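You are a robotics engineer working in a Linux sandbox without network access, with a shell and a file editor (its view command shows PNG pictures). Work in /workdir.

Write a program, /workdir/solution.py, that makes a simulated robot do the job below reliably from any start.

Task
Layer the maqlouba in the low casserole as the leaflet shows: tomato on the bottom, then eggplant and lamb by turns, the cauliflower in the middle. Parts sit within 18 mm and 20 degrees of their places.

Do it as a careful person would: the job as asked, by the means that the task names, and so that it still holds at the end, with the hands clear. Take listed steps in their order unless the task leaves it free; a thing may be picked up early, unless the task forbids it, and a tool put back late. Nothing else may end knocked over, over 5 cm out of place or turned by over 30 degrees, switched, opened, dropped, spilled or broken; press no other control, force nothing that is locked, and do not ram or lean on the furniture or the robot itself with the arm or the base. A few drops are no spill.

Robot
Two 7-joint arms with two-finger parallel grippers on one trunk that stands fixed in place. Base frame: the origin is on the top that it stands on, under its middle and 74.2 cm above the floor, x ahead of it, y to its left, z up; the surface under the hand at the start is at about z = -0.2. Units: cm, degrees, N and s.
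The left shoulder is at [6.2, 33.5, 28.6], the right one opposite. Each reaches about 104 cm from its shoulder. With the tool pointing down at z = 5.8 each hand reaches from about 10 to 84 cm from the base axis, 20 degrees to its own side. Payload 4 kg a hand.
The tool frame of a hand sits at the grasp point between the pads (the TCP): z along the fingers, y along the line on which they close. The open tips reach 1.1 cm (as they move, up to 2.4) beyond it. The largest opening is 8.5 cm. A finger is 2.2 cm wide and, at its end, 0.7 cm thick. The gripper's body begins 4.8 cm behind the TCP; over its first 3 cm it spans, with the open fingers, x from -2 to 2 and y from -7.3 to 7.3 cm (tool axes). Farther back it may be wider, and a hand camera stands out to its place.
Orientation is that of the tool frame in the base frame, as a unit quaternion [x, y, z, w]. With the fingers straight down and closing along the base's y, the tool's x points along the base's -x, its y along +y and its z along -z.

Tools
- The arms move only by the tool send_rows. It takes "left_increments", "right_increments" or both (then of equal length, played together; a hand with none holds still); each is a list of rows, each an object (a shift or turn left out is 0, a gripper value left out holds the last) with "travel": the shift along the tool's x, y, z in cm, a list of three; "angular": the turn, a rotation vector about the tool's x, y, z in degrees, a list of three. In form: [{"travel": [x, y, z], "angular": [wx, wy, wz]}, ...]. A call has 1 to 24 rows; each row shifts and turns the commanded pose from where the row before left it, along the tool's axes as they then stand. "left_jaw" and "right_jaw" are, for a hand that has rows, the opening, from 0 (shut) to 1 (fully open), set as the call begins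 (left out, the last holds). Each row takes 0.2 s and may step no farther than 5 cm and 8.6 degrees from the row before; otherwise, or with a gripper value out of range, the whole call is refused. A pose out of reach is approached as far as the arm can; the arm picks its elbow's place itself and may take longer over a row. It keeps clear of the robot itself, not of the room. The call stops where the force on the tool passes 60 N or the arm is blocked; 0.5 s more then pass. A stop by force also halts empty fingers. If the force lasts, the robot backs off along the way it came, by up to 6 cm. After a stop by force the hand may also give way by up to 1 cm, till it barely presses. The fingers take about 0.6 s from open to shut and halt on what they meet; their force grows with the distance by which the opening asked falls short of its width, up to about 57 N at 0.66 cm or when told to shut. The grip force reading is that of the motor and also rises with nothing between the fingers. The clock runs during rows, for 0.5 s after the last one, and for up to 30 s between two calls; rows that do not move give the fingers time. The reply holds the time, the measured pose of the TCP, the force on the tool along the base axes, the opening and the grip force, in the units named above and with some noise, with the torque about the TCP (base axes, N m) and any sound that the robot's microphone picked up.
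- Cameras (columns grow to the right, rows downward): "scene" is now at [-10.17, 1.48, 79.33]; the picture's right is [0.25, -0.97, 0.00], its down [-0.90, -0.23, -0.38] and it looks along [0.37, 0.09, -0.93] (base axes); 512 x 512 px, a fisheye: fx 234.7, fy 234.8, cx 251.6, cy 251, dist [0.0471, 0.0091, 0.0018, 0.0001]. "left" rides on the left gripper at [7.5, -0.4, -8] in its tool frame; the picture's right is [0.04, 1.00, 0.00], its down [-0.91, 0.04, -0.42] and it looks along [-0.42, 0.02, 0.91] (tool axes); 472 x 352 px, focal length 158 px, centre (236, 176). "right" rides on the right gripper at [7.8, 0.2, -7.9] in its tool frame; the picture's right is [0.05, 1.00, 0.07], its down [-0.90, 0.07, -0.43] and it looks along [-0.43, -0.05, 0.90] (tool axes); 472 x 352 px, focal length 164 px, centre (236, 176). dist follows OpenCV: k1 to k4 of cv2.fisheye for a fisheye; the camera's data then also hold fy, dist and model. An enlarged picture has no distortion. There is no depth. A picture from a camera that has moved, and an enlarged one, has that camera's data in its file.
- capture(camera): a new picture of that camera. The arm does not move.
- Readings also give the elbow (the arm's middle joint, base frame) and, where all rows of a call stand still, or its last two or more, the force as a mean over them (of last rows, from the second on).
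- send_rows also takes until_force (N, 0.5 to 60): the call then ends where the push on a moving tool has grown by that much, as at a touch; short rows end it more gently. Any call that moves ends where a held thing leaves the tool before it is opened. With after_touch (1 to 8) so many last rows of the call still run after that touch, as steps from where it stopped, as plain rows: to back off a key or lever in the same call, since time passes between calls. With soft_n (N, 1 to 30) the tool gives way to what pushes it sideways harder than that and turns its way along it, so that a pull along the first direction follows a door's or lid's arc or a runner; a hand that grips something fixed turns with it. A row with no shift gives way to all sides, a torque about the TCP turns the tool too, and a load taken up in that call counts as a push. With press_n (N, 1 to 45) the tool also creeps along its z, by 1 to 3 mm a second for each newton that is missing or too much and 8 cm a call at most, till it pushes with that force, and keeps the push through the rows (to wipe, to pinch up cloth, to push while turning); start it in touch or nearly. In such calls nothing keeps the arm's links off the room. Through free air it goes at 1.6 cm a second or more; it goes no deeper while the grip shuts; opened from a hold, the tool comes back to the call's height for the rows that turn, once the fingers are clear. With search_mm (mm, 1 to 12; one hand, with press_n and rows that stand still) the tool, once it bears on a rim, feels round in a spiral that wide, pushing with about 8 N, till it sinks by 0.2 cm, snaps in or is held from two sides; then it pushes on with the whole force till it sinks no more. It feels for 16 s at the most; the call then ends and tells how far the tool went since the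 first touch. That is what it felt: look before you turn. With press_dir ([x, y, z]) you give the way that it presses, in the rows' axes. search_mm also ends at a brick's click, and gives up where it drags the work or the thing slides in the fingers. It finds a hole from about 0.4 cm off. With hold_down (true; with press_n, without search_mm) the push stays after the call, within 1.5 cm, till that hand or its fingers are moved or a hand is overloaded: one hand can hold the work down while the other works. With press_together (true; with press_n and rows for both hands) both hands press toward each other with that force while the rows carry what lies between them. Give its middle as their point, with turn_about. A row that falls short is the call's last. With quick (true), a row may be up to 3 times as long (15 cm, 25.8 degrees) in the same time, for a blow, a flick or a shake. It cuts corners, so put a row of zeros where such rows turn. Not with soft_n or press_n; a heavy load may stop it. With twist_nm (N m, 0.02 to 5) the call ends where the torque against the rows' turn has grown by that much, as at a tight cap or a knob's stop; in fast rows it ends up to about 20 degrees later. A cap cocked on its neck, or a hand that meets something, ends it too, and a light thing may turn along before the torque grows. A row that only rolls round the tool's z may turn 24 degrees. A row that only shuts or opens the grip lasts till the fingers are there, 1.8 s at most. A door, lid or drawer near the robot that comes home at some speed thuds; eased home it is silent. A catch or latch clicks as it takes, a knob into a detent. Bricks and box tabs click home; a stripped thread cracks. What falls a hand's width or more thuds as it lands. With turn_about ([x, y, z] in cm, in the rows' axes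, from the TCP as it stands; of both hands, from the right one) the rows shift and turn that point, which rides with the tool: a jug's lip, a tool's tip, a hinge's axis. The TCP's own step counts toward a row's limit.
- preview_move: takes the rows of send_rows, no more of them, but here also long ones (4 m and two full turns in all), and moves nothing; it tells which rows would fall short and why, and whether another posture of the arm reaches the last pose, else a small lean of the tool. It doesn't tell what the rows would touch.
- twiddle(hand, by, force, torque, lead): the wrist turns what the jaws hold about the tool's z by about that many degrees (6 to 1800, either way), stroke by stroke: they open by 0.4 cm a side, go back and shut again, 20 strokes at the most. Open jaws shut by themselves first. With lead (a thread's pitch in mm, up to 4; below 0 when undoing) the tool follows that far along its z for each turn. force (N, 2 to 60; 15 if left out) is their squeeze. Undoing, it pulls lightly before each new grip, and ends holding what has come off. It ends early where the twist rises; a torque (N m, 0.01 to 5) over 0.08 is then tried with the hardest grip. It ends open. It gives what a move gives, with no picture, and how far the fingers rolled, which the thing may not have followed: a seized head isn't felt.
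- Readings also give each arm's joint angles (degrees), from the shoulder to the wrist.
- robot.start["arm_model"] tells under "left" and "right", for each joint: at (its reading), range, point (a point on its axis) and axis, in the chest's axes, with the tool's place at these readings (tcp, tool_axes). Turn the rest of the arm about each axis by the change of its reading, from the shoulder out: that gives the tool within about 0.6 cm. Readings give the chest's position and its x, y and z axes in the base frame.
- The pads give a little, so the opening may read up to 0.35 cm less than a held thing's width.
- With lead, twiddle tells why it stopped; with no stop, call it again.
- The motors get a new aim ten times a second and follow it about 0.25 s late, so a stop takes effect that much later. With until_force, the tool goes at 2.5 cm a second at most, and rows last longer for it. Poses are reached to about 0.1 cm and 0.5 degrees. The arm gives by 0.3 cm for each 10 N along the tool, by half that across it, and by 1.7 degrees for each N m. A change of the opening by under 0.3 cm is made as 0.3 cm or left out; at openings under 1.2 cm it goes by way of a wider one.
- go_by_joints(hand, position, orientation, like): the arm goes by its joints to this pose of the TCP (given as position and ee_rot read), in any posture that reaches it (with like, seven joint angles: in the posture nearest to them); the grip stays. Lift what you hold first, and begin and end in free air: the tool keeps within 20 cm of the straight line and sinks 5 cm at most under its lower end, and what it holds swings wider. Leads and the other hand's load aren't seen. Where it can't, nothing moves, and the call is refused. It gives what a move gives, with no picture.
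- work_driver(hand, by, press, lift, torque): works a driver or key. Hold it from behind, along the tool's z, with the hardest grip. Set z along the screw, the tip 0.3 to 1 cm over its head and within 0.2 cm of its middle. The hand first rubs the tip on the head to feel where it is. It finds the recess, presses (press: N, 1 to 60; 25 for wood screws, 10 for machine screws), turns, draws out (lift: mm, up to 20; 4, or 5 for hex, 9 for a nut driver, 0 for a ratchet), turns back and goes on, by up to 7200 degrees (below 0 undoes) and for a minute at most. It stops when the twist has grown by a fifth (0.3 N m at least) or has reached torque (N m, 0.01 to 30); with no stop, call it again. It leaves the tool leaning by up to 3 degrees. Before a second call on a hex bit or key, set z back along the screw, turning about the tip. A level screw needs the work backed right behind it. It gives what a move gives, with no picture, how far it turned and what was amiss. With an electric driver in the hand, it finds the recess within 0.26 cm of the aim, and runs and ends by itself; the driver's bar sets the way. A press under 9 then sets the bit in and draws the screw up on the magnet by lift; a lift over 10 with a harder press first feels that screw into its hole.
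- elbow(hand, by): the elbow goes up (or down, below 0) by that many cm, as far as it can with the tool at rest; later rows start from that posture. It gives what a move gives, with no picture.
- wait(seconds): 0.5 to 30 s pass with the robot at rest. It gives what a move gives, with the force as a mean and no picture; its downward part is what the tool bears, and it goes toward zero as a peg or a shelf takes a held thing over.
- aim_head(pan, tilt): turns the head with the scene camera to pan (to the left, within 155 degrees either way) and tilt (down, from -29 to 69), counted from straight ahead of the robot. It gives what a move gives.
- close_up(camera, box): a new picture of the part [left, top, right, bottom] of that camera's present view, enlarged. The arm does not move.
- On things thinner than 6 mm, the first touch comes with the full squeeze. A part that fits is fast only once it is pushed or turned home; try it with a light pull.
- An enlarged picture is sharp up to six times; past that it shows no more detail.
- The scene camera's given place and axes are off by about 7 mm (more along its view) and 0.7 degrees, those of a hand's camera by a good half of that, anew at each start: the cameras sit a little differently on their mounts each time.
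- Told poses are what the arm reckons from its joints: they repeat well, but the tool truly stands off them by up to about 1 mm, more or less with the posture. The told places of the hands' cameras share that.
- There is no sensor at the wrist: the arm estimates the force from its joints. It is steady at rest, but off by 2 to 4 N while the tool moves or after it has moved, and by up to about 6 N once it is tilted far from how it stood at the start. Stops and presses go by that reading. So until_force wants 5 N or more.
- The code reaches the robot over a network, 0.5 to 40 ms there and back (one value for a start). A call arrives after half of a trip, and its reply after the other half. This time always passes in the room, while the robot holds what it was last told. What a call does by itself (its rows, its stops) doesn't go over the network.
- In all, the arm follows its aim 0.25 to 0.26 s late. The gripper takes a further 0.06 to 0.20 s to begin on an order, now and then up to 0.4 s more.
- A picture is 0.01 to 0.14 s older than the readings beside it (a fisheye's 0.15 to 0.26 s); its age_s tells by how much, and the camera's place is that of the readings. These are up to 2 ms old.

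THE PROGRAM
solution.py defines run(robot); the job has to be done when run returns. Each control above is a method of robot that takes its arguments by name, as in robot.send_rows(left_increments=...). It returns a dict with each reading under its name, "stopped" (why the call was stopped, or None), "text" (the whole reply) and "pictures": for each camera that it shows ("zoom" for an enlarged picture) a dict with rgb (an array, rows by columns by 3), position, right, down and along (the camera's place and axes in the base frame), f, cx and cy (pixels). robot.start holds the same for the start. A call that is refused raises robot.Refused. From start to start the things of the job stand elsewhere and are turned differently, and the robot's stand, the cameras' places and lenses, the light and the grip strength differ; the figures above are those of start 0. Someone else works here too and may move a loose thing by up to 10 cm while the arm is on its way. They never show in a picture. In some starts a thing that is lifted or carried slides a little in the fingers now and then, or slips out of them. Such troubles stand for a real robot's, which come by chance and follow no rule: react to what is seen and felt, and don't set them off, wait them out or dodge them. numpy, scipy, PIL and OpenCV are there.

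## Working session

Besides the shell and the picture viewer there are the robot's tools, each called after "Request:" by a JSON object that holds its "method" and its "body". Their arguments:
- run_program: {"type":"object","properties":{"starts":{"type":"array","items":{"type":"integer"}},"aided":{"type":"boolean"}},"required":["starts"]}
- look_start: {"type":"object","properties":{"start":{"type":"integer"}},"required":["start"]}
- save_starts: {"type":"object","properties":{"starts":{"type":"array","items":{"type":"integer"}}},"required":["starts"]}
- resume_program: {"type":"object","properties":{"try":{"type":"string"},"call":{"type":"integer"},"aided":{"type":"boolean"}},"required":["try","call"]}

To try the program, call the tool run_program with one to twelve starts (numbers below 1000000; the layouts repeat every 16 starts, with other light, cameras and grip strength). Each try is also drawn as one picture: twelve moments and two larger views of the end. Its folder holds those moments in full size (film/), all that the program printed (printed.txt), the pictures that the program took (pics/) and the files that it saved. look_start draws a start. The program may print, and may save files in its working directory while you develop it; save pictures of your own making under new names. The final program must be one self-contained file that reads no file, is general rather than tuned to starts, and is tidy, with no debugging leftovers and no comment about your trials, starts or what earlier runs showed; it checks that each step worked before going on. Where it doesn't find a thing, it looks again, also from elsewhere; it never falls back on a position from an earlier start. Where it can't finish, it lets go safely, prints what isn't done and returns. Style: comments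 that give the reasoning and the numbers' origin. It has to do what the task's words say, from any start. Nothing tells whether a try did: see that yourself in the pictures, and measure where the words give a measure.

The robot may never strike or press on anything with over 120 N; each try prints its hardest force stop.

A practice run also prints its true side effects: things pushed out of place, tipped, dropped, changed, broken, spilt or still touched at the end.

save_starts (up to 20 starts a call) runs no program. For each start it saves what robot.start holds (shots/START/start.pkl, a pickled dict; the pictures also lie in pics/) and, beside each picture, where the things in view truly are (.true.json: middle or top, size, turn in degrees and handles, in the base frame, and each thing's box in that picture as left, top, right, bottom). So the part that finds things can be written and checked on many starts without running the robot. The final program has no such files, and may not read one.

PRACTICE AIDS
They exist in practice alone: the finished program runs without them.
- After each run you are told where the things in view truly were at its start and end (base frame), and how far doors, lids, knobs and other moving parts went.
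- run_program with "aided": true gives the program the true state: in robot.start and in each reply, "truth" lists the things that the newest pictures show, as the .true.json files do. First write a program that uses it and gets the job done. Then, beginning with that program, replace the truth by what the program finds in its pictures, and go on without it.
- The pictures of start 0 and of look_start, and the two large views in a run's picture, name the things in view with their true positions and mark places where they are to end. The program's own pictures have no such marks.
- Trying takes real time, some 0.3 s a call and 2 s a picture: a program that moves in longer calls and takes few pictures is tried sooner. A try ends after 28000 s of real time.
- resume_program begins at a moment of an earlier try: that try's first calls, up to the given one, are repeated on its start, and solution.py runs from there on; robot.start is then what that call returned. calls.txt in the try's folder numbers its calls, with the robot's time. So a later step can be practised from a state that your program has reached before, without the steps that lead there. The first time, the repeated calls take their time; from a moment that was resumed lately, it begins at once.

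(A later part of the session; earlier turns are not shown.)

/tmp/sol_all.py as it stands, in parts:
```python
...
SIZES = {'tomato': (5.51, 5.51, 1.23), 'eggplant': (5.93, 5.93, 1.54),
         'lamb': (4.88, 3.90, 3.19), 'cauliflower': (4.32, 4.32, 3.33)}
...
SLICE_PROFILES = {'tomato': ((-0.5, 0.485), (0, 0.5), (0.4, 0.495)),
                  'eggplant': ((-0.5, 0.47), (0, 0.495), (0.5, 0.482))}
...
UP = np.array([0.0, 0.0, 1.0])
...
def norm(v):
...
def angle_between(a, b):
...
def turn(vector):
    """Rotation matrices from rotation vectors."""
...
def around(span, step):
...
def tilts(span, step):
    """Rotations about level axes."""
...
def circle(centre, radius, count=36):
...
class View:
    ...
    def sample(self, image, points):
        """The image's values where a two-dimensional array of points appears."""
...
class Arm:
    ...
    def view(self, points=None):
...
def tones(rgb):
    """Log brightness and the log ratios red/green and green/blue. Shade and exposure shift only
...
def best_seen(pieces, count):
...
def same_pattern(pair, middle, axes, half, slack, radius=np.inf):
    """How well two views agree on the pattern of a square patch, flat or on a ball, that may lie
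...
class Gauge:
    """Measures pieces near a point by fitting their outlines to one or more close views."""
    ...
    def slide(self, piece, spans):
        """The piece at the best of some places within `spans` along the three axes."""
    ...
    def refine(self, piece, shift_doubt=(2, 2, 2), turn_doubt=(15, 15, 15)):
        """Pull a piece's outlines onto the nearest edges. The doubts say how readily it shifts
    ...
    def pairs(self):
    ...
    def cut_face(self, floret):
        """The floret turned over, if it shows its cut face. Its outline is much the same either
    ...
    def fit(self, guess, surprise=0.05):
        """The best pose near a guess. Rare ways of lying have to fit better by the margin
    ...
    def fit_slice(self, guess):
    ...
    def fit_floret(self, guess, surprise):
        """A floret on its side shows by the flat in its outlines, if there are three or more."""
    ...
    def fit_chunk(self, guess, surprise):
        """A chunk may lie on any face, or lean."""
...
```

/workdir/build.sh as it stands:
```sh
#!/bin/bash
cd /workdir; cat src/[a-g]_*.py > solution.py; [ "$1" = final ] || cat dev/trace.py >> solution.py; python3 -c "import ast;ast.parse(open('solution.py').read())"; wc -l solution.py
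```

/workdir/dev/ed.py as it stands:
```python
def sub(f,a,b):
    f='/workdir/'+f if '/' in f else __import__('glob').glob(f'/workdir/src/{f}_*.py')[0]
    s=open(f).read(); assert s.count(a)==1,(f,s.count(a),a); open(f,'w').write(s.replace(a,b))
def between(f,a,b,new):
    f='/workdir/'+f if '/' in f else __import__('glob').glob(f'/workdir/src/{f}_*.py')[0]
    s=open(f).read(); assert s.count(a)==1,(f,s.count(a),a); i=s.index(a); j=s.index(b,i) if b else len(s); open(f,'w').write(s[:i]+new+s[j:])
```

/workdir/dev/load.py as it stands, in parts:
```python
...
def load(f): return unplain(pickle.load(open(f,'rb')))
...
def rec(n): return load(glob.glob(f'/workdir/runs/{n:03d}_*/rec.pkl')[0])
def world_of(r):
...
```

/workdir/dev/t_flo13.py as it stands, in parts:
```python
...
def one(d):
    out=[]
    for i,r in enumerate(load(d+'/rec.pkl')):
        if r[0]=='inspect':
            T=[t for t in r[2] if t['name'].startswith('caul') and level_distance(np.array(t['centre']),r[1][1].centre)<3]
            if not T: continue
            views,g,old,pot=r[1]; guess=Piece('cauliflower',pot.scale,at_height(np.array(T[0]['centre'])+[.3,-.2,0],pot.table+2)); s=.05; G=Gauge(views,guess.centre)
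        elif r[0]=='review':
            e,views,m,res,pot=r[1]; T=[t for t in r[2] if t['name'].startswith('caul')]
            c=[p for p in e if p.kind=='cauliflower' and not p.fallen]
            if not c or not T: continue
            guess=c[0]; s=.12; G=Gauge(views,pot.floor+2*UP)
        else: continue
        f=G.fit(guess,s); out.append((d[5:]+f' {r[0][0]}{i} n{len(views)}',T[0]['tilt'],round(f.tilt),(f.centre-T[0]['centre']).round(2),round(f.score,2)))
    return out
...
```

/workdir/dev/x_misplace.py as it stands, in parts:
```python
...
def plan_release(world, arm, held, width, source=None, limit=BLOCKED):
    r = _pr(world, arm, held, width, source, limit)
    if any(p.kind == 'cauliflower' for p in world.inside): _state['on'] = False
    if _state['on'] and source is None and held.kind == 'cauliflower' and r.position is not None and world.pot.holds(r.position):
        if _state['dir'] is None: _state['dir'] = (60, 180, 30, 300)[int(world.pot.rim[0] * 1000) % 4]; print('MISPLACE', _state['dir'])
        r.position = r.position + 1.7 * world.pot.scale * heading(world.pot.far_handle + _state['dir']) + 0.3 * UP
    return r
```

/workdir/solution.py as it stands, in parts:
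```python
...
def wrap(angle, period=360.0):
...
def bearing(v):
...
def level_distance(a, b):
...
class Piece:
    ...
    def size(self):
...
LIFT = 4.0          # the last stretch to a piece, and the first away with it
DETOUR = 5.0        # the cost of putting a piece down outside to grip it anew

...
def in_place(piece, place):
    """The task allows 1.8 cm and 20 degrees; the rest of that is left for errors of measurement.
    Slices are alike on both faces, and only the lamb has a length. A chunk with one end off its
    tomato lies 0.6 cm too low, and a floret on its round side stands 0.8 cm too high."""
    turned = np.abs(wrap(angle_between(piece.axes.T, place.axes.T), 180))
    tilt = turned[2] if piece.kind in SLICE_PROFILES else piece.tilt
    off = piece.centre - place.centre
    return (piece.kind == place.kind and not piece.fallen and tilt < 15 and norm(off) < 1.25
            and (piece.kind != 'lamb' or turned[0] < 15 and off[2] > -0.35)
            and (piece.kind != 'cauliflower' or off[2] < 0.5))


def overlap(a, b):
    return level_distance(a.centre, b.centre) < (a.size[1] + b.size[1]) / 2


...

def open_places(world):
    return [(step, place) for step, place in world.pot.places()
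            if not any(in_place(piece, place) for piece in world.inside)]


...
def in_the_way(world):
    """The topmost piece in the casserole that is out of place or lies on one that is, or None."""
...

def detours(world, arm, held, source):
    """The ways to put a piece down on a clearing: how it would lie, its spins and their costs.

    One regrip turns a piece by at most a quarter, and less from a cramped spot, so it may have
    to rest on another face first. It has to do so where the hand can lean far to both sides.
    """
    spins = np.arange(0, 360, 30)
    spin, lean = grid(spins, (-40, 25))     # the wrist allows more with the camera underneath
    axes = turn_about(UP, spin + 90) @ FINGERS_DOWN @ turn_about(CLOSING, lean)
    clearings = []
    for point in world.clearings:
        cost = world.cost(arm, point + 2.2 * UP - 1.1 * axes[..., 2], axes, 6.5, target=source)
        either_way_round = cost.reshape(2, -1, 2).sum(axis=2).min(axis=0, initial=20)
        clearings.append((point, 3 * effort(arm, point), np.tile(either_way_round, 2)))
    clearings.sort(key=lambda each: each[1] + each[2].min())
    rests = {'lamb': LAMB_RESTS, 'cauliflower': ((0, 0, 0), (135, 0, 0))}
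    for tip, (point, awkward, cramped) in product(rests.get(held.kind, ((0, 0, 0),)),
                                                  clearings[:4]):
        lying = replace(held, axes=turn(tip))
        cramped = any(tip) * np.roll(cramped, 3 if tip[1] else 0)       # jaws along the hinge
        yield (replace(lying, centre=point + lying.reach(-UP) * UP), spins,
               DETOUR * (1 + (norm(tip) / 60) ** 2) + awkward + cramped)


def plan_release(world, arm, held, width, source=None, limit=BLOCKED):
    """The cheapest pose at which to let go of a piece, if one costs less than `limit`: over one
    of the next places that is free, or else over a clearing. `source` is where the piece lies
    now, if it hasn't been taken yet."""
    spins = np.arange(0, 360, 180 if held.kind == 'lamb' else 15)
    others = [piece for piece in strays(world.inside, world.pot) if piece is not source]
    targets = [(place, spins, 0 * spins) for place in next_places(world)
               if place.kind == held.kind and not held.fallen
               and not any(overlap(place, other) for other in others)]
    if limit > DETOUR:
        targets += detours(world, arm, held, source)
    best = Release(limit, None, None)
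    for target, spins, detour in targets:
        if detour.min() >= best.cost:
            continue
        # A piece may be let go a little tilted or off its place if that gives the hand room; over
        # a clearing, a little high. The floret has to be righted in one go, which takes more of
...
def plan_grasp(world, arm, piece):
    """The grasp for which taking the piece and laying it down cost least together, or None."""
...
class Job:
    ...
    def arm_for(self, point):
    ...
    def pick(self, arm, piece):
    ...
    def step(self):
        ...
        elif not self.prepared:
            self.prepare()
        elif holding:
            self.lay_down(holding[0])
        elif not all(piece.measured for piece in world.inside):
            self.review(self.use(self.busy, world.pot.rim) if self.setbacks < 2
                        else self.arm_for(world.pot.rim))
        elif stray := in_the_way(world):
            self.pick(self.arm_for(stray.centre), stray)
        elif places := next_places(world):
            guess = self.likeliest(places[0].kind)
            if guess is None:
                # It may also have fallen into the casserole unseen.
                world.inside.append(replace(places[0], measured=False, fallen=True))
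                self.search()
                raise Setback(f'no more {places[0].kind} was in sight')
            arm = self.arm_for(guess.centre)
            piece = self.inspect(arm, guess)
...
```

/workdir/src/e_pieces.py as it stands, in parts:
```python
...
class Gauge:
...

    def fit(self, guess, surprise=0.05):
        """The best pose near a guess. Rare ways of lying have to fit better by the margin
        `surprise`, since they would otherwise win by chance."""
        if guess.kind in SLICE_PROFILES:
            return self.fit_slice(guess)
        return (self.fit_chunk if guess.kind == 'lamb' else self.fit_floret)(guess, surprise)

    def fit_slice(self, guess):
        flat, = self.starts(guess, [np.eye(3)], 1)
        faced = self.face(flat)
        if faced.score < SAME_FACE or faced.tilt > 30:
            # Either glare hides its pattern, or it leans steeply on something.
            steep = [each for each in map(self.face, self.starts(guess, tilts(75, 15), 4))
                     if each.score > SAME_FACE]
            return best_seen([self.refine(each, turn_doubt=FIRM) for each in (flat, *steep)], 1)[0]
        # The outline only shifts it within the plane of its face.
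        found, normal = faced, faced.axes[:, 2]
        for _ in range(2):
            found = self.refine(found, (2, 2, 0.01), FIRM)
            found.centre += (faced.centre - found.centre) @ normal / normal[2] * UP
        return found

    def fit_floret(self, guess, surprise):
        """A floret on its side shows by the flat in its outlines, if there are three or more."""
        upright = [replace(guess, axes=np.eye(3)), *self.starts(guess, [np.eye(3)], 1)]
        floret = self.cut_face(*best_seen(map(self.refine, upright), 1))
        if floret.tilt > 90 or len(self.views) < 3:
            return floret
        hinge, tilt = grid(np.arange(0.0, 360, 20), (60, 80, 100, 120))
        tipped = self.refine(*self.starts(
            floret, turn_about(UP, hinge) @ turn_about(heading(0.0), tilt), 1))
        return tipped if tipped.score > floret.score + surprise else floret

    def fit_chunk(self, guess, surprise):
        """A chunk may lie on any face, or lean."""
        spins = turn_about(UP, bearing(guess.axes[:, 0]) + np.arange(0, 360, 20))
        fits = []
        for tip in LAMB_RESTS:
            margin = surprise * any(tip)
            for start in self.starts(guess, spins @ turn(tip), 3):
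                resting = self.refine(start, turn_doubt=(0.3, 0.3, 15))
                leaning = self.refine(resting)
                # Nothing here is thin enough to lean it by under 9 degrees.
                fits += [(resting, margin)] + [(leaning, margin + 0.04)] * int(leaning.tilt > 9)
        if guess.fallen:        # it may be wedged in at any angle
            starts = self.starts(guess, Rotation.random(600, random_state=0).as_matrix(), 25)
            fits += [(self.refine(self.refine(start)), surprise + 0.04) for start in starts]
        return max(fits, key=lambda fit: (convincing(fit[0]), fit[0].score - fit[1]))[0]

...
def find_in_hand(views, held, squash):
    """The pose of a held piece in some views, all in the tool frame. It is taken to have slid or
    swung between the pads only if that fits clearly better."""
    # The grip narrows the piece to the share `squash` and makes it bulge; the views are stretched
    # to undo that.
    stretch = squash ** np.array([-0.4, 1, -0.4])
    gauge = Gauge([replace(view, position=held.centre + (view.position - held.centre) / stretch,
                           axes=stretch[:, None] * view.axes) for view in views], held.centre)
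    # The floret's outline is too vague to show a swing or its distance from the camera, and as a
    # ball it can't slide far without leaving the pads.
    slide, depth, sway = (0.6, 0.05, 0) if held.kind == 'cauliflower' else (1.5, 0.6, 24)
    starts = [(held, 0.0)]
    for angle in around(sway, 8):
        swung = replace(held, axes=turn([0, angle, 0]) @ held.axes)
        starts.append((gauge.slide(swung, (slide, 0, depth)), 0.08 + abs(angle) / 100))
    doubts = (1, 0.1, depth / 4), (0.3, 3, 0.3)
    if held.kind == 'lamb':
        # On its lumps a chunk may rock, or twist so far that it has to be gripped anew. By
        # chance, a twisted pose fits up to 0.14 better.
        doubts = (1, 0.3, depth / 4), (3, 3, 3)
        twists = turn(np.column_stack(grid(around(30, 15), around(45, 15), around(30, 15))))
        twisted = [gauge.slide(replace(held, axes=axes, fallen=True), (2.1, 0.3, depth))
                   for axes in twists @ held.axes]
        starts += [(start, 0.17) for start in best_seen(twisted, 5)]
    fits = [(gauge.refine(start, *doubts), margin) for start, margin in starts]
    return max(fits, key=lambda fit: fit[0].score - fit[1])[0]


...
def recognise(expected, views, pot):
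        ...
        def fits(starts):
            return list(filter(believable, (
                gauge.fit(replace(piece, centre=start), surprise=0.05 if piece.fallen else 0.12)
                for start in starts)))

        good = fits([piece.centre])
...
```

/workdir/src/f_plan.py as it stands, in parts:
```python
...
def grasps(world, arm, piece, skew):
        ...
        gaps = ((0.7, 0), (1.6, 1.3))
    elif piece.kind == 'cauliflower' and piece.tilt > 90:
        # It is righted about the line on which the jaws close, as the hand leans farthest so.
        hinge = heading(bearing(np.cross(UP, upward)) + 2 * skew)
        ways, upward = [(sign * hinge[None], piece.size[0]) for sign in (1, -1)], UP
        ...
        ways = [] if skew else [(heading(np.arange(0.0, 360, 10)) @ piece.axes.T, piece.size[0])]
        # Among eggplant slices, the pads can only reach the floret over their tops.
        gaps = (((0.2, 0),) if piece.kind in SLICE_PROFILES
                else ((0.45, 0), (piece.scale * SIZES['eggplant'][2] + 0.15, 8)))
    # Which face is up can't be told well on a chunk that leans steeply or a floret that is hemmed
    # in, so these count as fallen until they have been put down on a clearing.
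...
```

View /workdir/v/a.png

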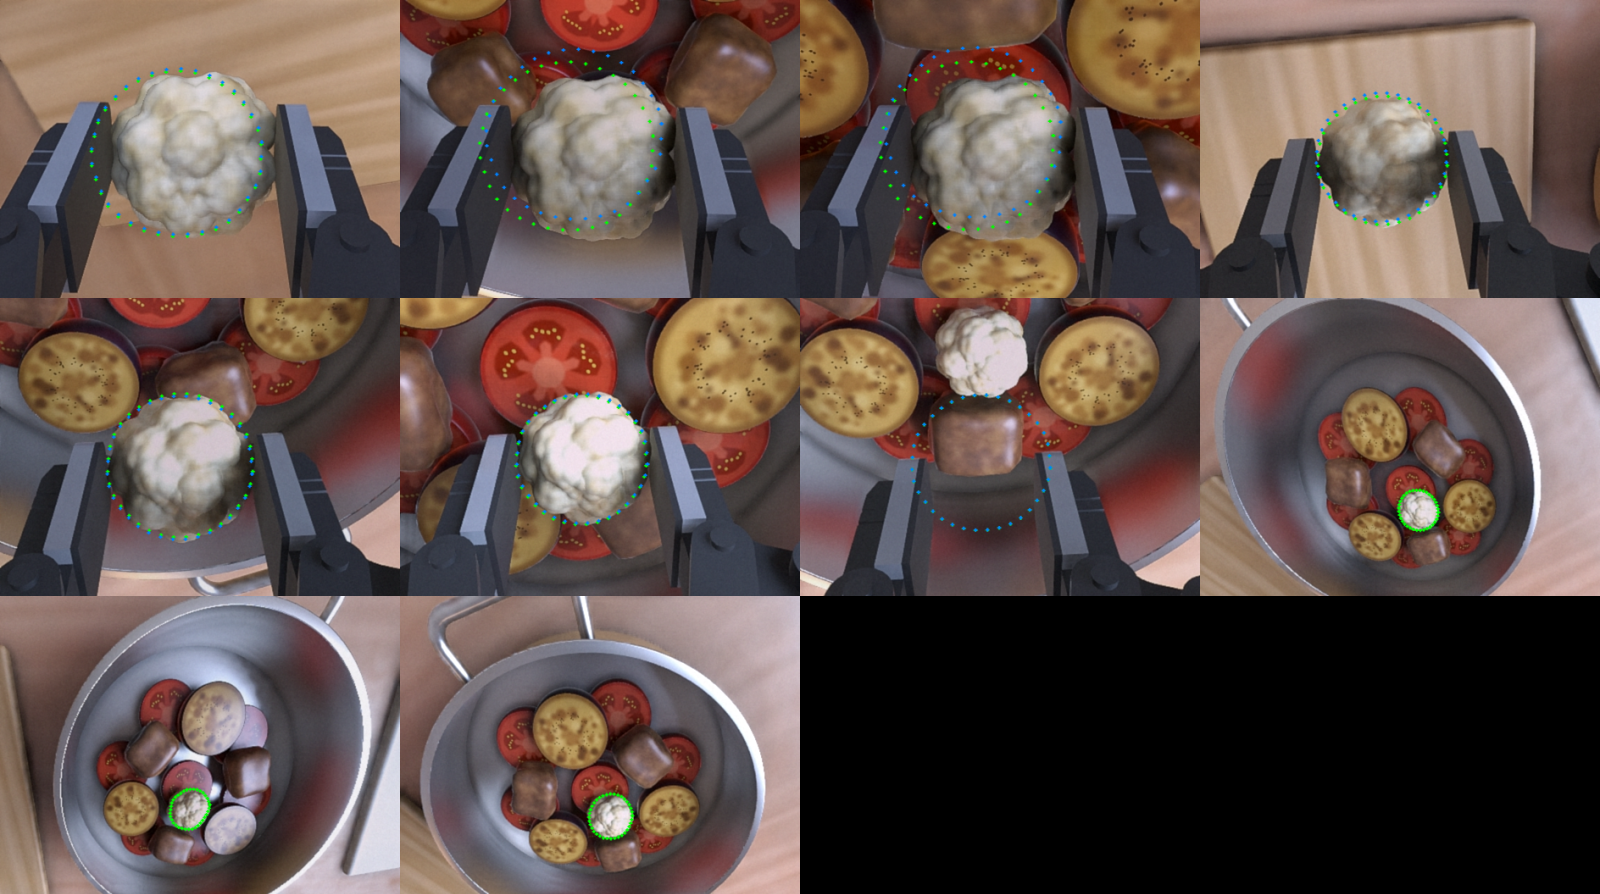

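```bash
cd /workdir && grep -E "calibrate|left" runs/053_start149/log.txt | cut -c1-190 | head -20; grep -A12 "inspect left" runs/053_start149/log.txt | grep hand | cut -c1-150 | head -12; cat > /tmp/t5.py <<'E'
import sys; sys.path.insert(0,'dev')
from load import *
R=load(f'runs/053_start154/rec.pkl')
def nums(g,floret):
    ball, cut, radius = floret.centre - 0.4 * UP, 1.27, 2.07
    for pair in g.pairs():
        sights = np.array([view.position - ball for view, _ in pair])
        flat, middle, axes = max((same_pattern(pair, ball + cut * axes[:, 2], axes, 0.9, 0.3) for axes in tilts(70, 7) if angle_between(sights, axes[:, 2]).max() < 70), key=itemgetter(0))
        curved = max(same_pattern(pair, middle + 0.1 * axes[:, 2], tilt @ axes, 0.9, 0.3, radius)[0] for tilt in tilts(14, 7))
        patch = middle + circle(0 * UP, np.linspace(0.3, 1.0, 8)) @ axes.T
        uneven = np.mean([tones(view.sample(view.rgb, patch))[..., 0].std() for view, _ in pair])
        print('  flat %.2f curved %.2f uneven %.3f dist %.2f tilt %.0f bright %.2f'%(flat,curved,uneven,norm(middle-ball)-cut,angle_between(axes[:,2],UP),np.mean([tones(view.sample(view.rgb, patch))[..., 0].mean() for view, _ in pair])))
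n=0
for r in R:
    if r[0]=='review' and any(p.kind=='cauliflower' for p in r[1][3][0]):
        fl=[p for p in r[1][3][0] if p.kind=='cauliflower'][0]
        g=Gauge(r[1][1],r[1][2].floor+2*UP); up=g.refine(g.refine(replace(fl,axes=np.eye(3))))
        print(round(fl.tilt),up.centre,fl.scale); nums(g,up); n+=1
        if n>3: break
E
python /tmp/t5.py; cat dev/t_flo13.py | head -40
```

```text
  touched, left 2.12 [ 0.4 -1.6 -0.8]
calibrate left Pot(rim=array([34.68, -4.98,  8.19]), scale=np.float64(1.0031289759921427), far_handle=np.float64(-3.75)) [ 0.26  0.37 -0.41  0.02 -0.1   0.38]
  touched, left 1.88 [-0.7  1.7  0.5]
calibrate right Pot(rim=array([34.69, -4.98,  8.18]), scale=np.float64(1.0020591251176145), far_handle=np.float64(-4.0)) [ 0.65 -0.03 -0.13 -0.41 -0.18  0.18]
   STOP stopped in row 1 (right hand): the held thing left the tool; the comma [(5.24, 0.3)]
284s inspect left toma [26.57 29.02  1.73] 2 -> toma [26.32 28.59  1.41] t0 s0.73 ledge err [ 0.12 -0.01  0.01] T0
   STOP stopped in row 1 (right hand): the held thing left the tool; the comma [(5.24, 0.0)]
   STOP stopped in row 11 (right hand): the held thing left the tool; the comm [(5.08, 0.9)]
  touched, left 0.04 [1.4 0.7 1.3]
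493s inspect left eggp [38.86 33.89  1.73] 2 -> eggp [38.55 34.39  0.44] t0 s0.75 ledge err [0.05 0.09 0.04] T0
550s inspect left eggp [36.64 26.57  1.64] 2 -> eggp [36.66 26.55  1.68] t0 s0.73 ledge err [ 0.06 -0.05  0.18] T0
710s inspect left lamb [51.71 31.48  1.73] 4 -> lamb [51.94 32.16  1.48] t80 s0.49 err [0.04 0.06 0.08] T80
799s inspect left lamb [45.56 17.98  1.73] 2 -> lamb [44.48 17.85  2.45] t0 s0.66 ledge err [ 0.08 -0.05  0.05] T0
854s inspect left lamb [26.41 28.64  4.24] 2 -> lamb [26.03 28.04  2.35] t0 s0.60 err [ 0.03 -0.06 -0.05] T0
914s inspect left caul [37.87 13.44  2.65] 2 -> caul [37.79 13.38  2.52] t0 s0.51 ledge err [-0.01 -0.02  0.12] T0
  touched, left 0.64 [-0.3 -2.   3.2]
   in  pick left 110
cpu {'__init__': 4, 'follow': 1, 'take_stock': 2, 'calibrate': 4, 'refine': 21, 'inspect': 33, 'plan_release': 25, 'plan_grasp': 31, 'find_in_hand': 10, 'recognise': 34} 127 real 809
  hand d[-0.08  0.14 -0.17] r[ 0. -0. -0.] toma [26.26 28.47 12.03] t0 s0.75 ledge err [ 0.06 -0.03  0.13] T0 w-0.15 F0.6
  hand d[ 0.27 -0.02 -0.08] r[-0. -1.  0.] toma [35.49  1.67 12.04] t1 s0.70 ledge err [-0.01 -0.03  0.14] T0 w-0.15 F0.9
  hand d[-0.01  0.03 -0.03] r[ 0.  0. -0.] toma [35.45  1.96  2.81] t0 s0.76 ledge err [ 0.05 -0.04  0.11] T1 w-0.15 F0.9
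  hand d[ 0.22  0.24 -0.28] r[-0.  1.  0.] eggp [38.27 34.15 12.31] t1 s0.82 ledge err [-0.03 -0.25  0.21] T0 w-0.13 F3.3
  hand d[ 0.03 -0.02  0.03] r[-0.  0.  0.] eggp [31.83  0.89 12.27] t0 s0.72 ledge err [-0.07 -0.31  0.27] T1 w-0.13 F2.8
  hand d[-0.   -0.06  0.03] r[-0. -0.  0.] eggp [31.88  0.93  4.15] t0 s0.78 ledge err [-0.02 -0.27  0.25] T1 w-0.13 F2.7
  hand d[ 0.14  0.24 -0.03] r[ 0.  0. -0.] eggp [36.41 26.46 12.34] t0 s0.87 ledge err [ 0.01 -0.14  0.14] T0 w-0.05 F2.6
  hand d[ 0.03 -0.09 -0.03] r[0. 0. 0.] eggp [ 31.1  -10.46  12.37] t0 s0.67 ledge err [-0.1  -0.16  0.27] T1 w-0.05 F2.9
  hand d[-0.13 -0.05  0.04] r[-0. -1. -0.] eggp [ 31.1  -10.3    4.08] t1 s0.77 ledge err [-0.   -0.1   0.18] T1 w-0.05 F2.6
  hand d[-0.14  0.01 -0.07] r[-2. -0.  0.] lamb [51.83 32.07 12.72] t81 s0.52 err [ 0.03 -0.03  0.12] T80 w-0.15 F2.5
  hand d[-0.02 -0.2   0.03] r[ 2. -0. -1.] lamb [44.3  17.94 12.27] t2 s0.54 ledge err [ 0.1  -0.06 -0.03] T0 w-0.10 F1.9
  hand d[0.17 0.55 0.03] r[-1.  1.  0.] lamb [37.74 -0.74 12.25] t1 s0.48 ledge err [0.14 0.06 0.05] T1 w-0.10 F1.1
0 [ 43.47 -23.92   3.03] 0.898438727551583
  flat 0.81 curved 0.79 uneven 0.161 dist 0.28 tilt 16 bright 5.29
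0 [ 43.48 -23.91   3.03] 0.898438727551583
  flat 0.81 curved 0.79 uneven 0.163 dist 0.28 tilt 16 bright 5.29
  flat 0.87 curved 0.88 uneven 0.138 dist 0.25 tilt 16 bright 5.31
  flat 0.77 curved 0.81 uneven 0.063 dist 0.16 tilt 47 bright 5.42
0 [ 43.53 -24.02   3.02] 0.898438727551583
  flat 0.80 curved 0.75 uneven 0.167 dist 0.30 tilt 16 bright 5.27
136 [ 43.54 -24.03   2.99] 0.898438727551583
  flat 0.80 curved 0.75 uneven 0.046 dist 0.13 tilt 44 bright 5.42
  flat 0.89 curved 0.91 uneven 0.131 dist 0.31 tilt 28 bright 5.38
  flat 0.80 curved 0.78 uneven 0.199 dist 0.18 tilt 16 bright 5.24
import os; os.environ['OMP_NUM_THREADS']=os.environ['OPENBLAS_NUM_THREADS']='1'
import sys; sys.path.insert(0,'/workdir/dev')
from load import *
cv2.setNumThreads(1)
def one(d):
    out=[]
    for i,r in enumerate(load(d+'/rec.pkl')):
        if r[0]=='inspect':
            T=[t for t in r[2] if t['name'].startswith('caul') and level_distance(np.array(t['centre']),r[1][1].centre)<3]
            if not T: continue
            views,g,old,pot=r[1]; guess=Piece('cauliflower',pot.scale,at_height(np.array(T[0]['centre'])+[.3,-.2,0],pot.table+2)); s=.05; G=Gauge(views,guess.centre)
        elif r[0]=='review':
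            e,views,m,res,pot=r[1]; T=[t for t in r[2] if t['name'].startswith('caul')]
            c=[p for p in e if p.kind=='cauliflower' and not p.fallen]
            if not c or not T: continue
            guess=c[0]; s=.12; G=Gauge(views,pot.floor+2*UP)
        else: continue
        f=G.fit(guess,s); out.append((d[5:]+f' {r[0][0]}{i} n{len(views)}',T[0]['tilt'],round(f.tilt),(f.centre-T[0]['centre']).round(2),round(f.score,2)))
    return out
from multiprocessing import Pool
D=[d for d in sorted(glob.glob('runs/04[3-589]*')+glob.glob('runs/05*')) if os.path.exists(d+'/rec.pkl')]
with Pool(2) as P: R=sum(P.map(one,D,1),[])
print(len(R),sum(r[1]>20 for r in R))
for r in R:
    if abs(r[1]-r[2])>20 or norm(r[3])>.45: print(*r)
```

```bash
cd /workdir && python - <<'E'
import sys; sys.path.insert(0,'dev')
from ed import *
sub('f','''        # Among eggplant slices, the pads can only reach the floret over their tops.
        gaps = (((0.2, 0),) if piece.kind in SLICE_PROFILES
                else ((0.45, 0), (piece.scale * SIZES['eggplant'][2] + 0.15, 8)))
''','''        gaps = ((0.45 if piece.kind == 'cauliflower' else 0.2, 0),)
''')
between('e',"    # The floret's outline is too vague to show a swing","    if held.kind == 'lamb':\n        # On its",'''    if held.kind == 'cauliflower':
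        # Its outline is too vague to tell a slide from the slices behind it; but as a ball it
        # leaves the pads before it has slid far enough to matter.
        return gauge.refine(held, (0.01, 0.01, 0.01))
    starts = [(held, 0.0)]
    for angle in around(24, 8):
        swung = replace(held, axes=turn([0, angle, 0]) @ held.axes)
        starts.append((gauge.slide(swung, (1.5, 0, 0.6)), 0.08 + abs(angle) / 100))
    doubts = (1, 0.1, 0.15), (0.3, 3, 0.3)
''')
sub('e',"doubts = (1, 0.3, depth / 4), (3, 3, 3)","doubts = (1, 0.3, 0.15), (3, 3, 3)")
sub('e',"(2.1, 0.3, depth))","(2.1, 0.3, 0.6))")
between('e',"    def fit(self, guess, surprise=0.05):","    def fit_slice",'''    def fit(self, guess, laid=False):
        """The best pose near a guess; `laid` tells that the hand has put the piece there."""
        if guess.kind in SLICE_PROFILES:
            return self.fit_slice(guess)
        return (self.fit_chunk if guess.kind == 'lamb' else self.fit_floret)(guess, laid)

''')
between('e',"    def fit_floret(self, guess, surprise):","        if floret.tilt > 90",'''    def fit_floret(self, guess, laid):
        """A floret on its side shows by the flat in its outlines, if there are three or more.
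        Whether one that was laid has tipped shows more surely by its height."""
        upright = [replace(guess, axes=np.eye(3)), *self.starts(guess, [np.eye(3)], 1)]
        floret, = best_seen(map(self.refine, upright), 1)
        if laid:
            return floret
        floret = self.cut_face(floret)
''')
sub('e',"floret.score + surprise else floret","floret.score + 0.05 else floret")
sub('e','''    def fit_chunk(self, guess, surprise):
        """A chunk may lie on any face, or lean."""
''','''    def fit_chunk(self, guess, laid):
        """A chunk may lie on any face, or lean. Rare ways of lying have to fit better by a margin,
        since they would otherwise win by chance."""
        surprise = 0.12 if laid else 0.05
''')
sub('e','''            return list(filter(believable, (
                gauge.fit(replace(piece, centre=start), surprise=0.05 if piece.fallen else 0.12)
                for start in starts)))
''','''            return list(filter(believable, (
                gauge.fit(replace(piece, centre=start), not piece.fallen) for start in starts)))
''')
E
grep -n "surprise\|\.fit(" src/*.py
```

```text
src/e_pieces.py:267:        surprise = 0.12 if laid else 0.05
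src/e_pieces.py:271:            margin = surprise * any(tip)
src/e_pieces.py:279:            fits += [(self.refine(self.refine(start)), surprise + 0.04) for start in starts]
src/e_pieces.py:286:        fits = [self.fit(replace(guess, kind=kind)) for kind in LOOKS
src/e_pieces.py:366:                gauge.fit(replace(piece, centre=start), not piece.fallen) for start in starts)))
```

```bash
cd /workdir && python - <<'E'
import sys; sys.path.insert(0,'dev')
from ed import *
sub('f','''DETOUR = 5.0 ''','''FINGER_ROOM = 2.0   # a finger's thickness with its backing, and the play beside a piece
DETOUR = 5.0 ''')
between('f','def overlap(a, b):','def open_places','''def gap_between(a, b):
    return level_distance(a.centre, b.centre) - (a.size[1] + b.size[1]) / 2


def lies_on(upper, lower):
    return upper.centre[2] > lower.centre[2] + 0.4 and gap_between(upper, lower) < 0


''')
sub('f',"and not any(overlap(place, other) for other in others)]","and all(gap_between(place, other) > FINGER_ROOM for other in others)]")
sub('f','''def detours(world''','''def hemming(world, piece):
    """The pieces in the casserole that leave no room for a finger beside a piece and can be
    lifted, the nearest first."""
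    return sorted((other for other in world.inside
                   if other is not piece and gap_between(other, piece) < FINGER_ROOM / 2
                   and not any(lies_on(upper, other) for upper in world.inside)),
                  key=lambda other: gap_between(other, piece))


def detours(world''')
sub('f','''    """The task allows 1.8 cm and 20 degrees; the rest of that is left for errors of measurement.
    Slices are alike on both faces, and only the lamb has a length. A chunk with one end off its
    tomato lies 0.6 cm too low, and a floret on its round side stands 0.8 cm too high."""
    turned = np.abs(wrap(angle_between(piece.axes.T, place.axes.T), 180))
    tilt = turned[2] if piece.kind in SLICE_PROFILES else piece.tilt
    off = piece.centre - place.centre
    return (piece.kind == place.kind and not piece.fallen and tilt < 15 and norm(off) < 1.25
            and (piece.kind != 'lamb' or turned[0] < 15 and off[2] > -0.35)
            and (piece.kind != 'cauliflower' or off[2] < 0.5))
''','''    """The task allows 1.8 cm and 20 degrees; the rest of that is left for errors in measuring
    the piece and, except for the middle, the leaflet's drawing."""
    if piece.kind != place.kind or piece.fallen:
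        return False
    turned = np.abs(wrap(angle_between(piece.axes.T, place.axes.T), 180))
    off = piece.centre - place.centre
    if piece.kind == 'lamb':        # with one end off its tomato, it lies 0.6 cm too low
        return norm(off) < 1.25 and max(piece.tilt, turned[0]) < 15 and off[2] > -0.35
    if piece.kind == 'cauliflower':     # on its round side, it stands 0.8 cm too high
        return norm(off) < 1.5 and off[2] < 0.5
    return norm(off) < 1.25 and turned[2] < 15      # slices are alike on both faces
''')
sub('g','''            self.pick(self.arm_for(stray.centre), stray)
''','''            arm = self.arm_for(stray.centre)
            self.pick(arm, next((piece for piece in (stray, *hemming(world, stray))
                                 if plan_grasp(world, arm, piece)), stray))
''')
E
grep -n "overlap" src/*.py; cat > /tmp/t3.py <<'E'
import sys; sys.path.insert(0,'dev')
from load import *
R=load('runs/052_start154/rec.pkl')
w,(arm,piece)=world_of(R[114])
stray=in_the_way(w)
for p in (stray,*hemming(w,stray)):
    g=plan_grasp(w,arm,p); print(p.kind,round(gap_between(p,stray),2),g and (g.cost,g.width,g.opening,bearing(g.axes[:,1]),angle_between(g.axes[:,2],-UP),g.held.centre,g.held.fallen))
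E
python /tmp/t3.py; sed -i 's/1.7 \* world.pot.scale/1.8/' dev/x_misplace.py;  ./build.sh && cat dev/x_misplace.py >> solution.py
```

```text
src/e_pieces.py:74:    """Of pieces that would overlap, the best seen one."""
cauliflower -3.88 None
eggplant 0.11 (np.float64(2.034585015795556), np.float64(5.32990313278773), np.float64(6.22990313278773), np.float64(-120.32046581897146), np.float64(0.15209380741699186), array([-0.  , -0.  ,  1.57]), False)
lamb 0.14 (np.float64(2.778189191807153), np.float64(4.38615974502599), np.float64(6.18615974502599), np.float64(-56.47782286102099), np.float64(7.500931932491911), array([-0.  ,  0.  ,  1.62]), False)
eggplant 0.32 None
2181 solution.py
```

Request:
{"method": "run_program", "body": {"starts": [154,149,144], "aided": true}}

```text
start 154: the program ran to its end; ended at 867 s after 541 calls; force stops 0; side effects: none; picture: runs/054_start154/film.png
truly, at the start (base frame, cm): low casserole middle [44.8, -22.8, 3.6], turned -58.0 degrees; tomato slice middle [35.9, -46.1, 0.4], turned -22.0 degrees; tomato slice middle [42.1, -57.1, 0.4], turned 78.0 degrees; tomato slice middle [58.7, -69.0, 0.4], turned -9.0 degrees; tomato slice middle [79.3, -52.2, 1.2], turned 77.0 degrees; tomato slice middle [61.5, -40.8, 1.6], turned -126.0 degrees; tomato slice middle [20.3, -2.5, 1.6], turned -149.0 degrees; tomato slice middle [77.0, -39.4, 1.6], turned 172.0 degrees; eggplant slice middle [8.6, -12.9, 0.5], turned -122.0 degrees; lamb chunk middle [23.0, -19.5, 2.5], turned 41.0 degrees; eggplant slice middle [70.1, -30.8, 1.7], turned -80.0 degrees; lamb chunk middle [26.8, -12.7, 2.5], turned 38.0 degrees; eggplant slice middle [35.3, 11.0, 0.5], turned 162.0 degrees; lamb chunk middle [16.2, 3.2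, 1.2], turned -175.0 degrees; cauliflower floret middle [35.9, 0.6, 2.6], turned -97.0 degrees; leaflet middle [62.4, 0.5, 13.1], turned -45.0 degrees
truly, at the end (base frame, cm): low casserole middle [44.8, -22.9, 3.6], turned -58.0 degrees; tomato slice middle [47.6, -17.2, 0.8], turned 1.0 degrees; tomato slice middle [41.6, -28.3, 0.8], turned 108.0 degrees; tomato slice middle [38.4, -23.3, 0.8], turned -141.0 degrees; tomato slice middle [48.4, -28.3, 0.8], turned 51.0 degrees; tomato slice middle [51.0, -22.9, 0.8], turned -127.0 degrees; tomato slice middle [44.8, -22.8, 0.8], turned -162.0 degrees; tomato slice middle [41.7, -17.2, 0.8], turned -95.0 degrees; eggplant slice middle [44.9, -29.0, 2.1], turned -60.0 degrees; lamb chunk middle [40.3, -25.3, 2.8], turned -58.0 degrees; eggplant slice middle [49.7, -19.9, 2.1], turned -92.0 degrees; lamb chunk middle [49.3, -25.4, 2.8], turned 61.0 degrees; eggplant slice middle [39.8, -20.1, 2.1], turned 133.0 degrees; lamb chunk middle [44.7, -17.5, 2.8], turned 179.0 degrees; cauliflower floret middle [44.4, -21.5, 2.9], turned -81.0 degrees; small serving board middle [26.3, -6.1, 0.4], turned -47.0 degrees

start 149: the program ran to its end; ended at 1237 s after 724 calls; force stops 0; side effects: none; picture: runs/054_start149/film.png
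truly, at the start (base frame, cm): low casserole middle [34.6, -5.0, 3.8], turned -94.0 degrees; tomato slice middle [26.2, 28.6, 1.4], turned -148.0 degrees; tomato slice middle [20.1, -34.7, 1.4], turned -147.0 degrees; tomato slice middle [11.3, -23.0, 0.2], turned 35.0 degrees; tomato slice middle [27.0, -37.6, 1.4], turned -76.0 degrees; tomato slice middle [45.8, -34.3, 1.0], turned 119.0 degrees; tomato slice middle [27.8, -46.6, 1.4], turned 21.0 degrees; eggplant slice middle [36.6, 26.6, 1.5], turned -72.0 degrees; lamb chunk middle [44.4, 17.9, 2.4], turned 58.0 degrees; eggplant slice middle [34.5, -26.4, 1.6], turned 92.0 degrees; lamb chunk middle [14.5, 6.8, 1.2], turned 15.0 degrees; eggplant slice middle [38.5, 34.3, 0.4], turned 118.0 degrees; lamb chunk middle [51.9, 32.1, 1.4], turned -28.0 degrees; cauliflower floret middle [37.8, 13.4, 2.4], turned -13.0 degrees; leaflet middle [61.3, -8.3, 12.9], turned -96.0 degrees; white cutting board middle [29.8, -33.4, 0.2], turned -97.0 degrees
truly, at the end (base frame, cm): low casserole middle [34.6, -5.0, 3.8], turned -94.0 degrees; tomato slice middle [35.4, 2.1, 0.7], turned 130.0 degrees; tomato slice middle [40.5, -9.2, 0.7], turned 11.0 degrees; tomato slice middle [40.9, -1.7, 0.7], turned 153.0 degrees; tomato slice middle [34.4, -12.2, 0.7], turned 147.0 degrees; tomato slice middle [28.8, -1.3, 0.7], turned -124.0 degrees; tomato slice middle [34.6, -4.9, 0.7], turned 117.0 degrees; tomato slice middle [28.2, -7.8, 0.7], turned 15.0 degrees; eggplant slice middle [30.8, -11.2, 2.1], turned -71.0 degrees; lamb chunk middle [37.1, -10.5, 2.9], turned 25.0 degrees; eggplant slice middle [41.8, -5.3, 2.1], turned 42.0 degrees; lamb chunk middle [38.0, -0.3, 2.9], turned 145.0 degrees; eggplant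 slice middle [31.8, 1.2, 2.1], turned 129.0 degrees; lamb chunk middle [28.5, -4.6, 2.9], turned 86.0 degrees; cauliflower floret middle [35.1, -6.4, 3.0], turned 29.0 degrees; white cutting board middle [29.8, -33.4, 0.2], turned -97.0 degrees

start 144: the program ran to its end; ended at 1328 s after 799 calls; force stops 0; side effects: none; picture: runs/054_start144/film.png
truly, at the start (base frame, cm): low casserole middle [34.5, -5.5, 4.0], turned -87.0 degrees; tomato slice middle [59.4, -31.8, 0.4], turned -49.0 degrees; tomato slice middle [21.8, -42.0, 1.5], turned 49.0 degrees; tomato slice middle [40.8, -44.1, 1.5], turned -97.0 degrees; tomato slice middle [10.0, 2.0, 0.4], turned -76.0 degrees; tomato slice middle [28.9, -27.7, 1.5], turned 124.0 degrees; tomato slice middle [41.2, -32.0, 1.5], turned 76.0 degrees; tomato slice middle [20.5, -28.2, 1.5], turned -12.0 degrees; eggplant slice middle [16.3, 30.4, 0.5], turned 168.0 degrees; lamb chunk middle [18.8, 15.4, 2.6], turned -10.0 degrees; eggplant slice middle [34.3, 21.8, 1.8], turned -114.0 degrees; lamb chunk middle [24.5, 17.6, 2.6], turned -149.0 degrees; eggplant slice middle [43.8, 31.8, 1.7], turned -156.0 degrees; lamb chunk middle [29.2, 34.1, 1.4], turned -47.0 degrees; cauliflower floret middle [41.8, 14.8, 2.7], turned 30.0 degrees; leaflet middle [61.4, -4.2, 13.0], turned -87.0 degrees
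truly, at the end (base frame, cm): low casserole middle [34.5, -5.5, 4.0], turned -87.0 degrees; tomato slice middle [40.7, -8.8, 0.9], turned -124.0 degrees; tomato slice middle [34.4, 1.5, 0.9], turned -40.0 degrees; tomato slice middle [28.5, -9.2, 0.9], turned -97.0 degrees; tomato slice middle [28.0, -2.5, 0.9], turned -130.0 degrees; tomato slice middle [35.2, -12.4, 0.9], turned 130.0 degrees; tomato slice middle [34.7, -5.4, 0.9], turned 79.0 degrees; tomato slice middle [40.3, -1.3, 0.9], turned 144.0 degrees; eggplant slice middle [31.2, -11.5, 2.3], turned -129.0 degrees; lamb chunk middle [37.3, -0.5, 3.1], turned -26.0 degrees; eggplant slice middle [40.9, -5.2, 2.3], turned -66.0 degrees; lamb chunk middle [37.7, -10.6, 3.1], turned -147.0 degrees; eggplant slice middle [30.9, 0.2, 2.3], turned -150.0 degrees; lamb chunk middle [28.7, -5.7, 3.1], turned -88.0 degrees; cauliflower floret middle [33.5, -6.0, 3.2], turned 75.0 degrees; white cutting board middle [32.0, -38.5, 0.3], turned -91.0 degrees
```

```bash
cd /workdir && for s in 154 149 144; do echo == $s; grep -n -A100 MISPLACE runs/054_start$s/log.txt | grep -v -E "jaws|release|near|locate_pot" | sed -E 's/t[0-9.]+\/[0-9]+ //g' | cut -c1-170 | head -36; done; grep -c hand2 runs/054_*/log.txt
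```

```text
== 154
167:MISPLACE 60
169-  hand d[ 0. -0.  0.] r[-0.  0.  0.] caul [ 44.51 -21.2   11.64] t10 s0.43 ledge err [0.01 0.1  0.14] T10 w-0.10 F1.8
171-  hand d[-0. -0. -0.] r[-0. -0. -0.] caul [ 44.51 -21.21   5.4 ] t10 s0.32 ledge err [0.11 0.09 0.1 ] T10 w-0.10 F1.8
172-  review 2 e0.2/69 e0.2/69 e0.3/66 l0.2/49 l0.3/54 l0.4/48 c1.4/60  | caul [ 44.42 -21.48   2.9 ] t0 s0.60 ledge err [0.02 0.02 0.  ] T0
== 149
244:MISPLACE 300
246-  hand d[-0.  0. -0.] r[-0. -0. -0.] caul [35.48 -6.59 12.69] t0 s0.46 ledge err [-0.22  0.01  0.09] T0 w-0.10 F2.2
248-  hand d[-0.  0. -0.] r[ 0. -0. -0.] caul [35.48 -6.6   5.32] t0 s0.23 ledge err [-0.32  0.   -0.28] T1 w-0.10 F2.7
249-  touched, left 2.23 [-0.5 -0.4  1.6]
250-   in  lay_down left 148
251-Trying again: the cauliflower met something on its way down.
252-  hand d[-0. -0. -0.] r[ 0. -0.  0.] caul [35.66 -6.78 12.69] t0 s0.18 ledge err [-0.14 -0.18 -0.11] T1 w-0.10 F2.2
254-  hand d[-0.  0. -0.] r[ 0. -0. -0.] caul [35.47 -6.6  12.69] t0 s0.24 ledge err [ 0.07  0.   -0.11] T1 w-0.10 F2.7
256-  hand d[-0.  0. -0.] r[-0. -0. -0.] caul [35.47 -6.6   5.32] t0 s0.13 ledge err [ 0.07 -0.1  -0.28] T0 w-0.10 F2.8
257-  touched, left 2.01 [-1.2 -0.5  2.6]
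258-   in  lay_down left 153
259-Trying again: the cauliflower met something on its way down.
260-  hand d[-0. -0. -0.] r[ 0. -0.  0.] caul [35.54 -6.61 12.69] t0 s0.20 ledge err [ 0.24 -0.01 -0.01] T0 w-0.10 F2.6
262-  hand d[-0.  0. -0.] r[-0. -0.  0.] caul [35.18 -6.57 12.69] t0 s0.34 ledge err [ 0.08 -0.17 -0.01] T0 w-0.10 F1.7
264-  hand d[-0. -0. -0.] r[ 0. -0. -0.] caul [35.18 -6.57  5.32] t0 s0.20 ledge err [ 0.18 -0.17 -0.08] T0 w-0.10 F2.0
265-  review 2 e0.3/72 e0.9/56 e0.6/70 l0.4/48 l0.2/49 l0.1/55 c1.4/58  | toma [ 34.48 -12.14   0.83] t1 s0.26 err [0.08 0.06 0.13] T0
== 144
241:MISPLACE 180
243-  hand d[-0.  0. -0.] r[-0. -0. -0.] caul [32.68 -5.6  11.72] t0 s0.30 ledge err [-0.92  0.7  -1.28] T0 w-0.10 F1.4
245-  hand d[-0.  0. -0.] r[-0. -0. -0.] caul [32.68 -5.6   5.48] t0 s0.24 ledge err [-0.82  0.8  -1.22] T0 w-0.10 F2.0
246-  review 2 e0.2/70 e0.2/67 e0.4/63 l0.1/50 l0.3/41 l0.5/54 c1.1/65  | caul [33.47 -6.05  3.23] t0 s0.65 ledge err [-0.03 -0.05  0.03] T0
runs/054_start144/log.txt:3
runs/054_start149/log.txt:17
runs/054_start154/log.txt:0
```

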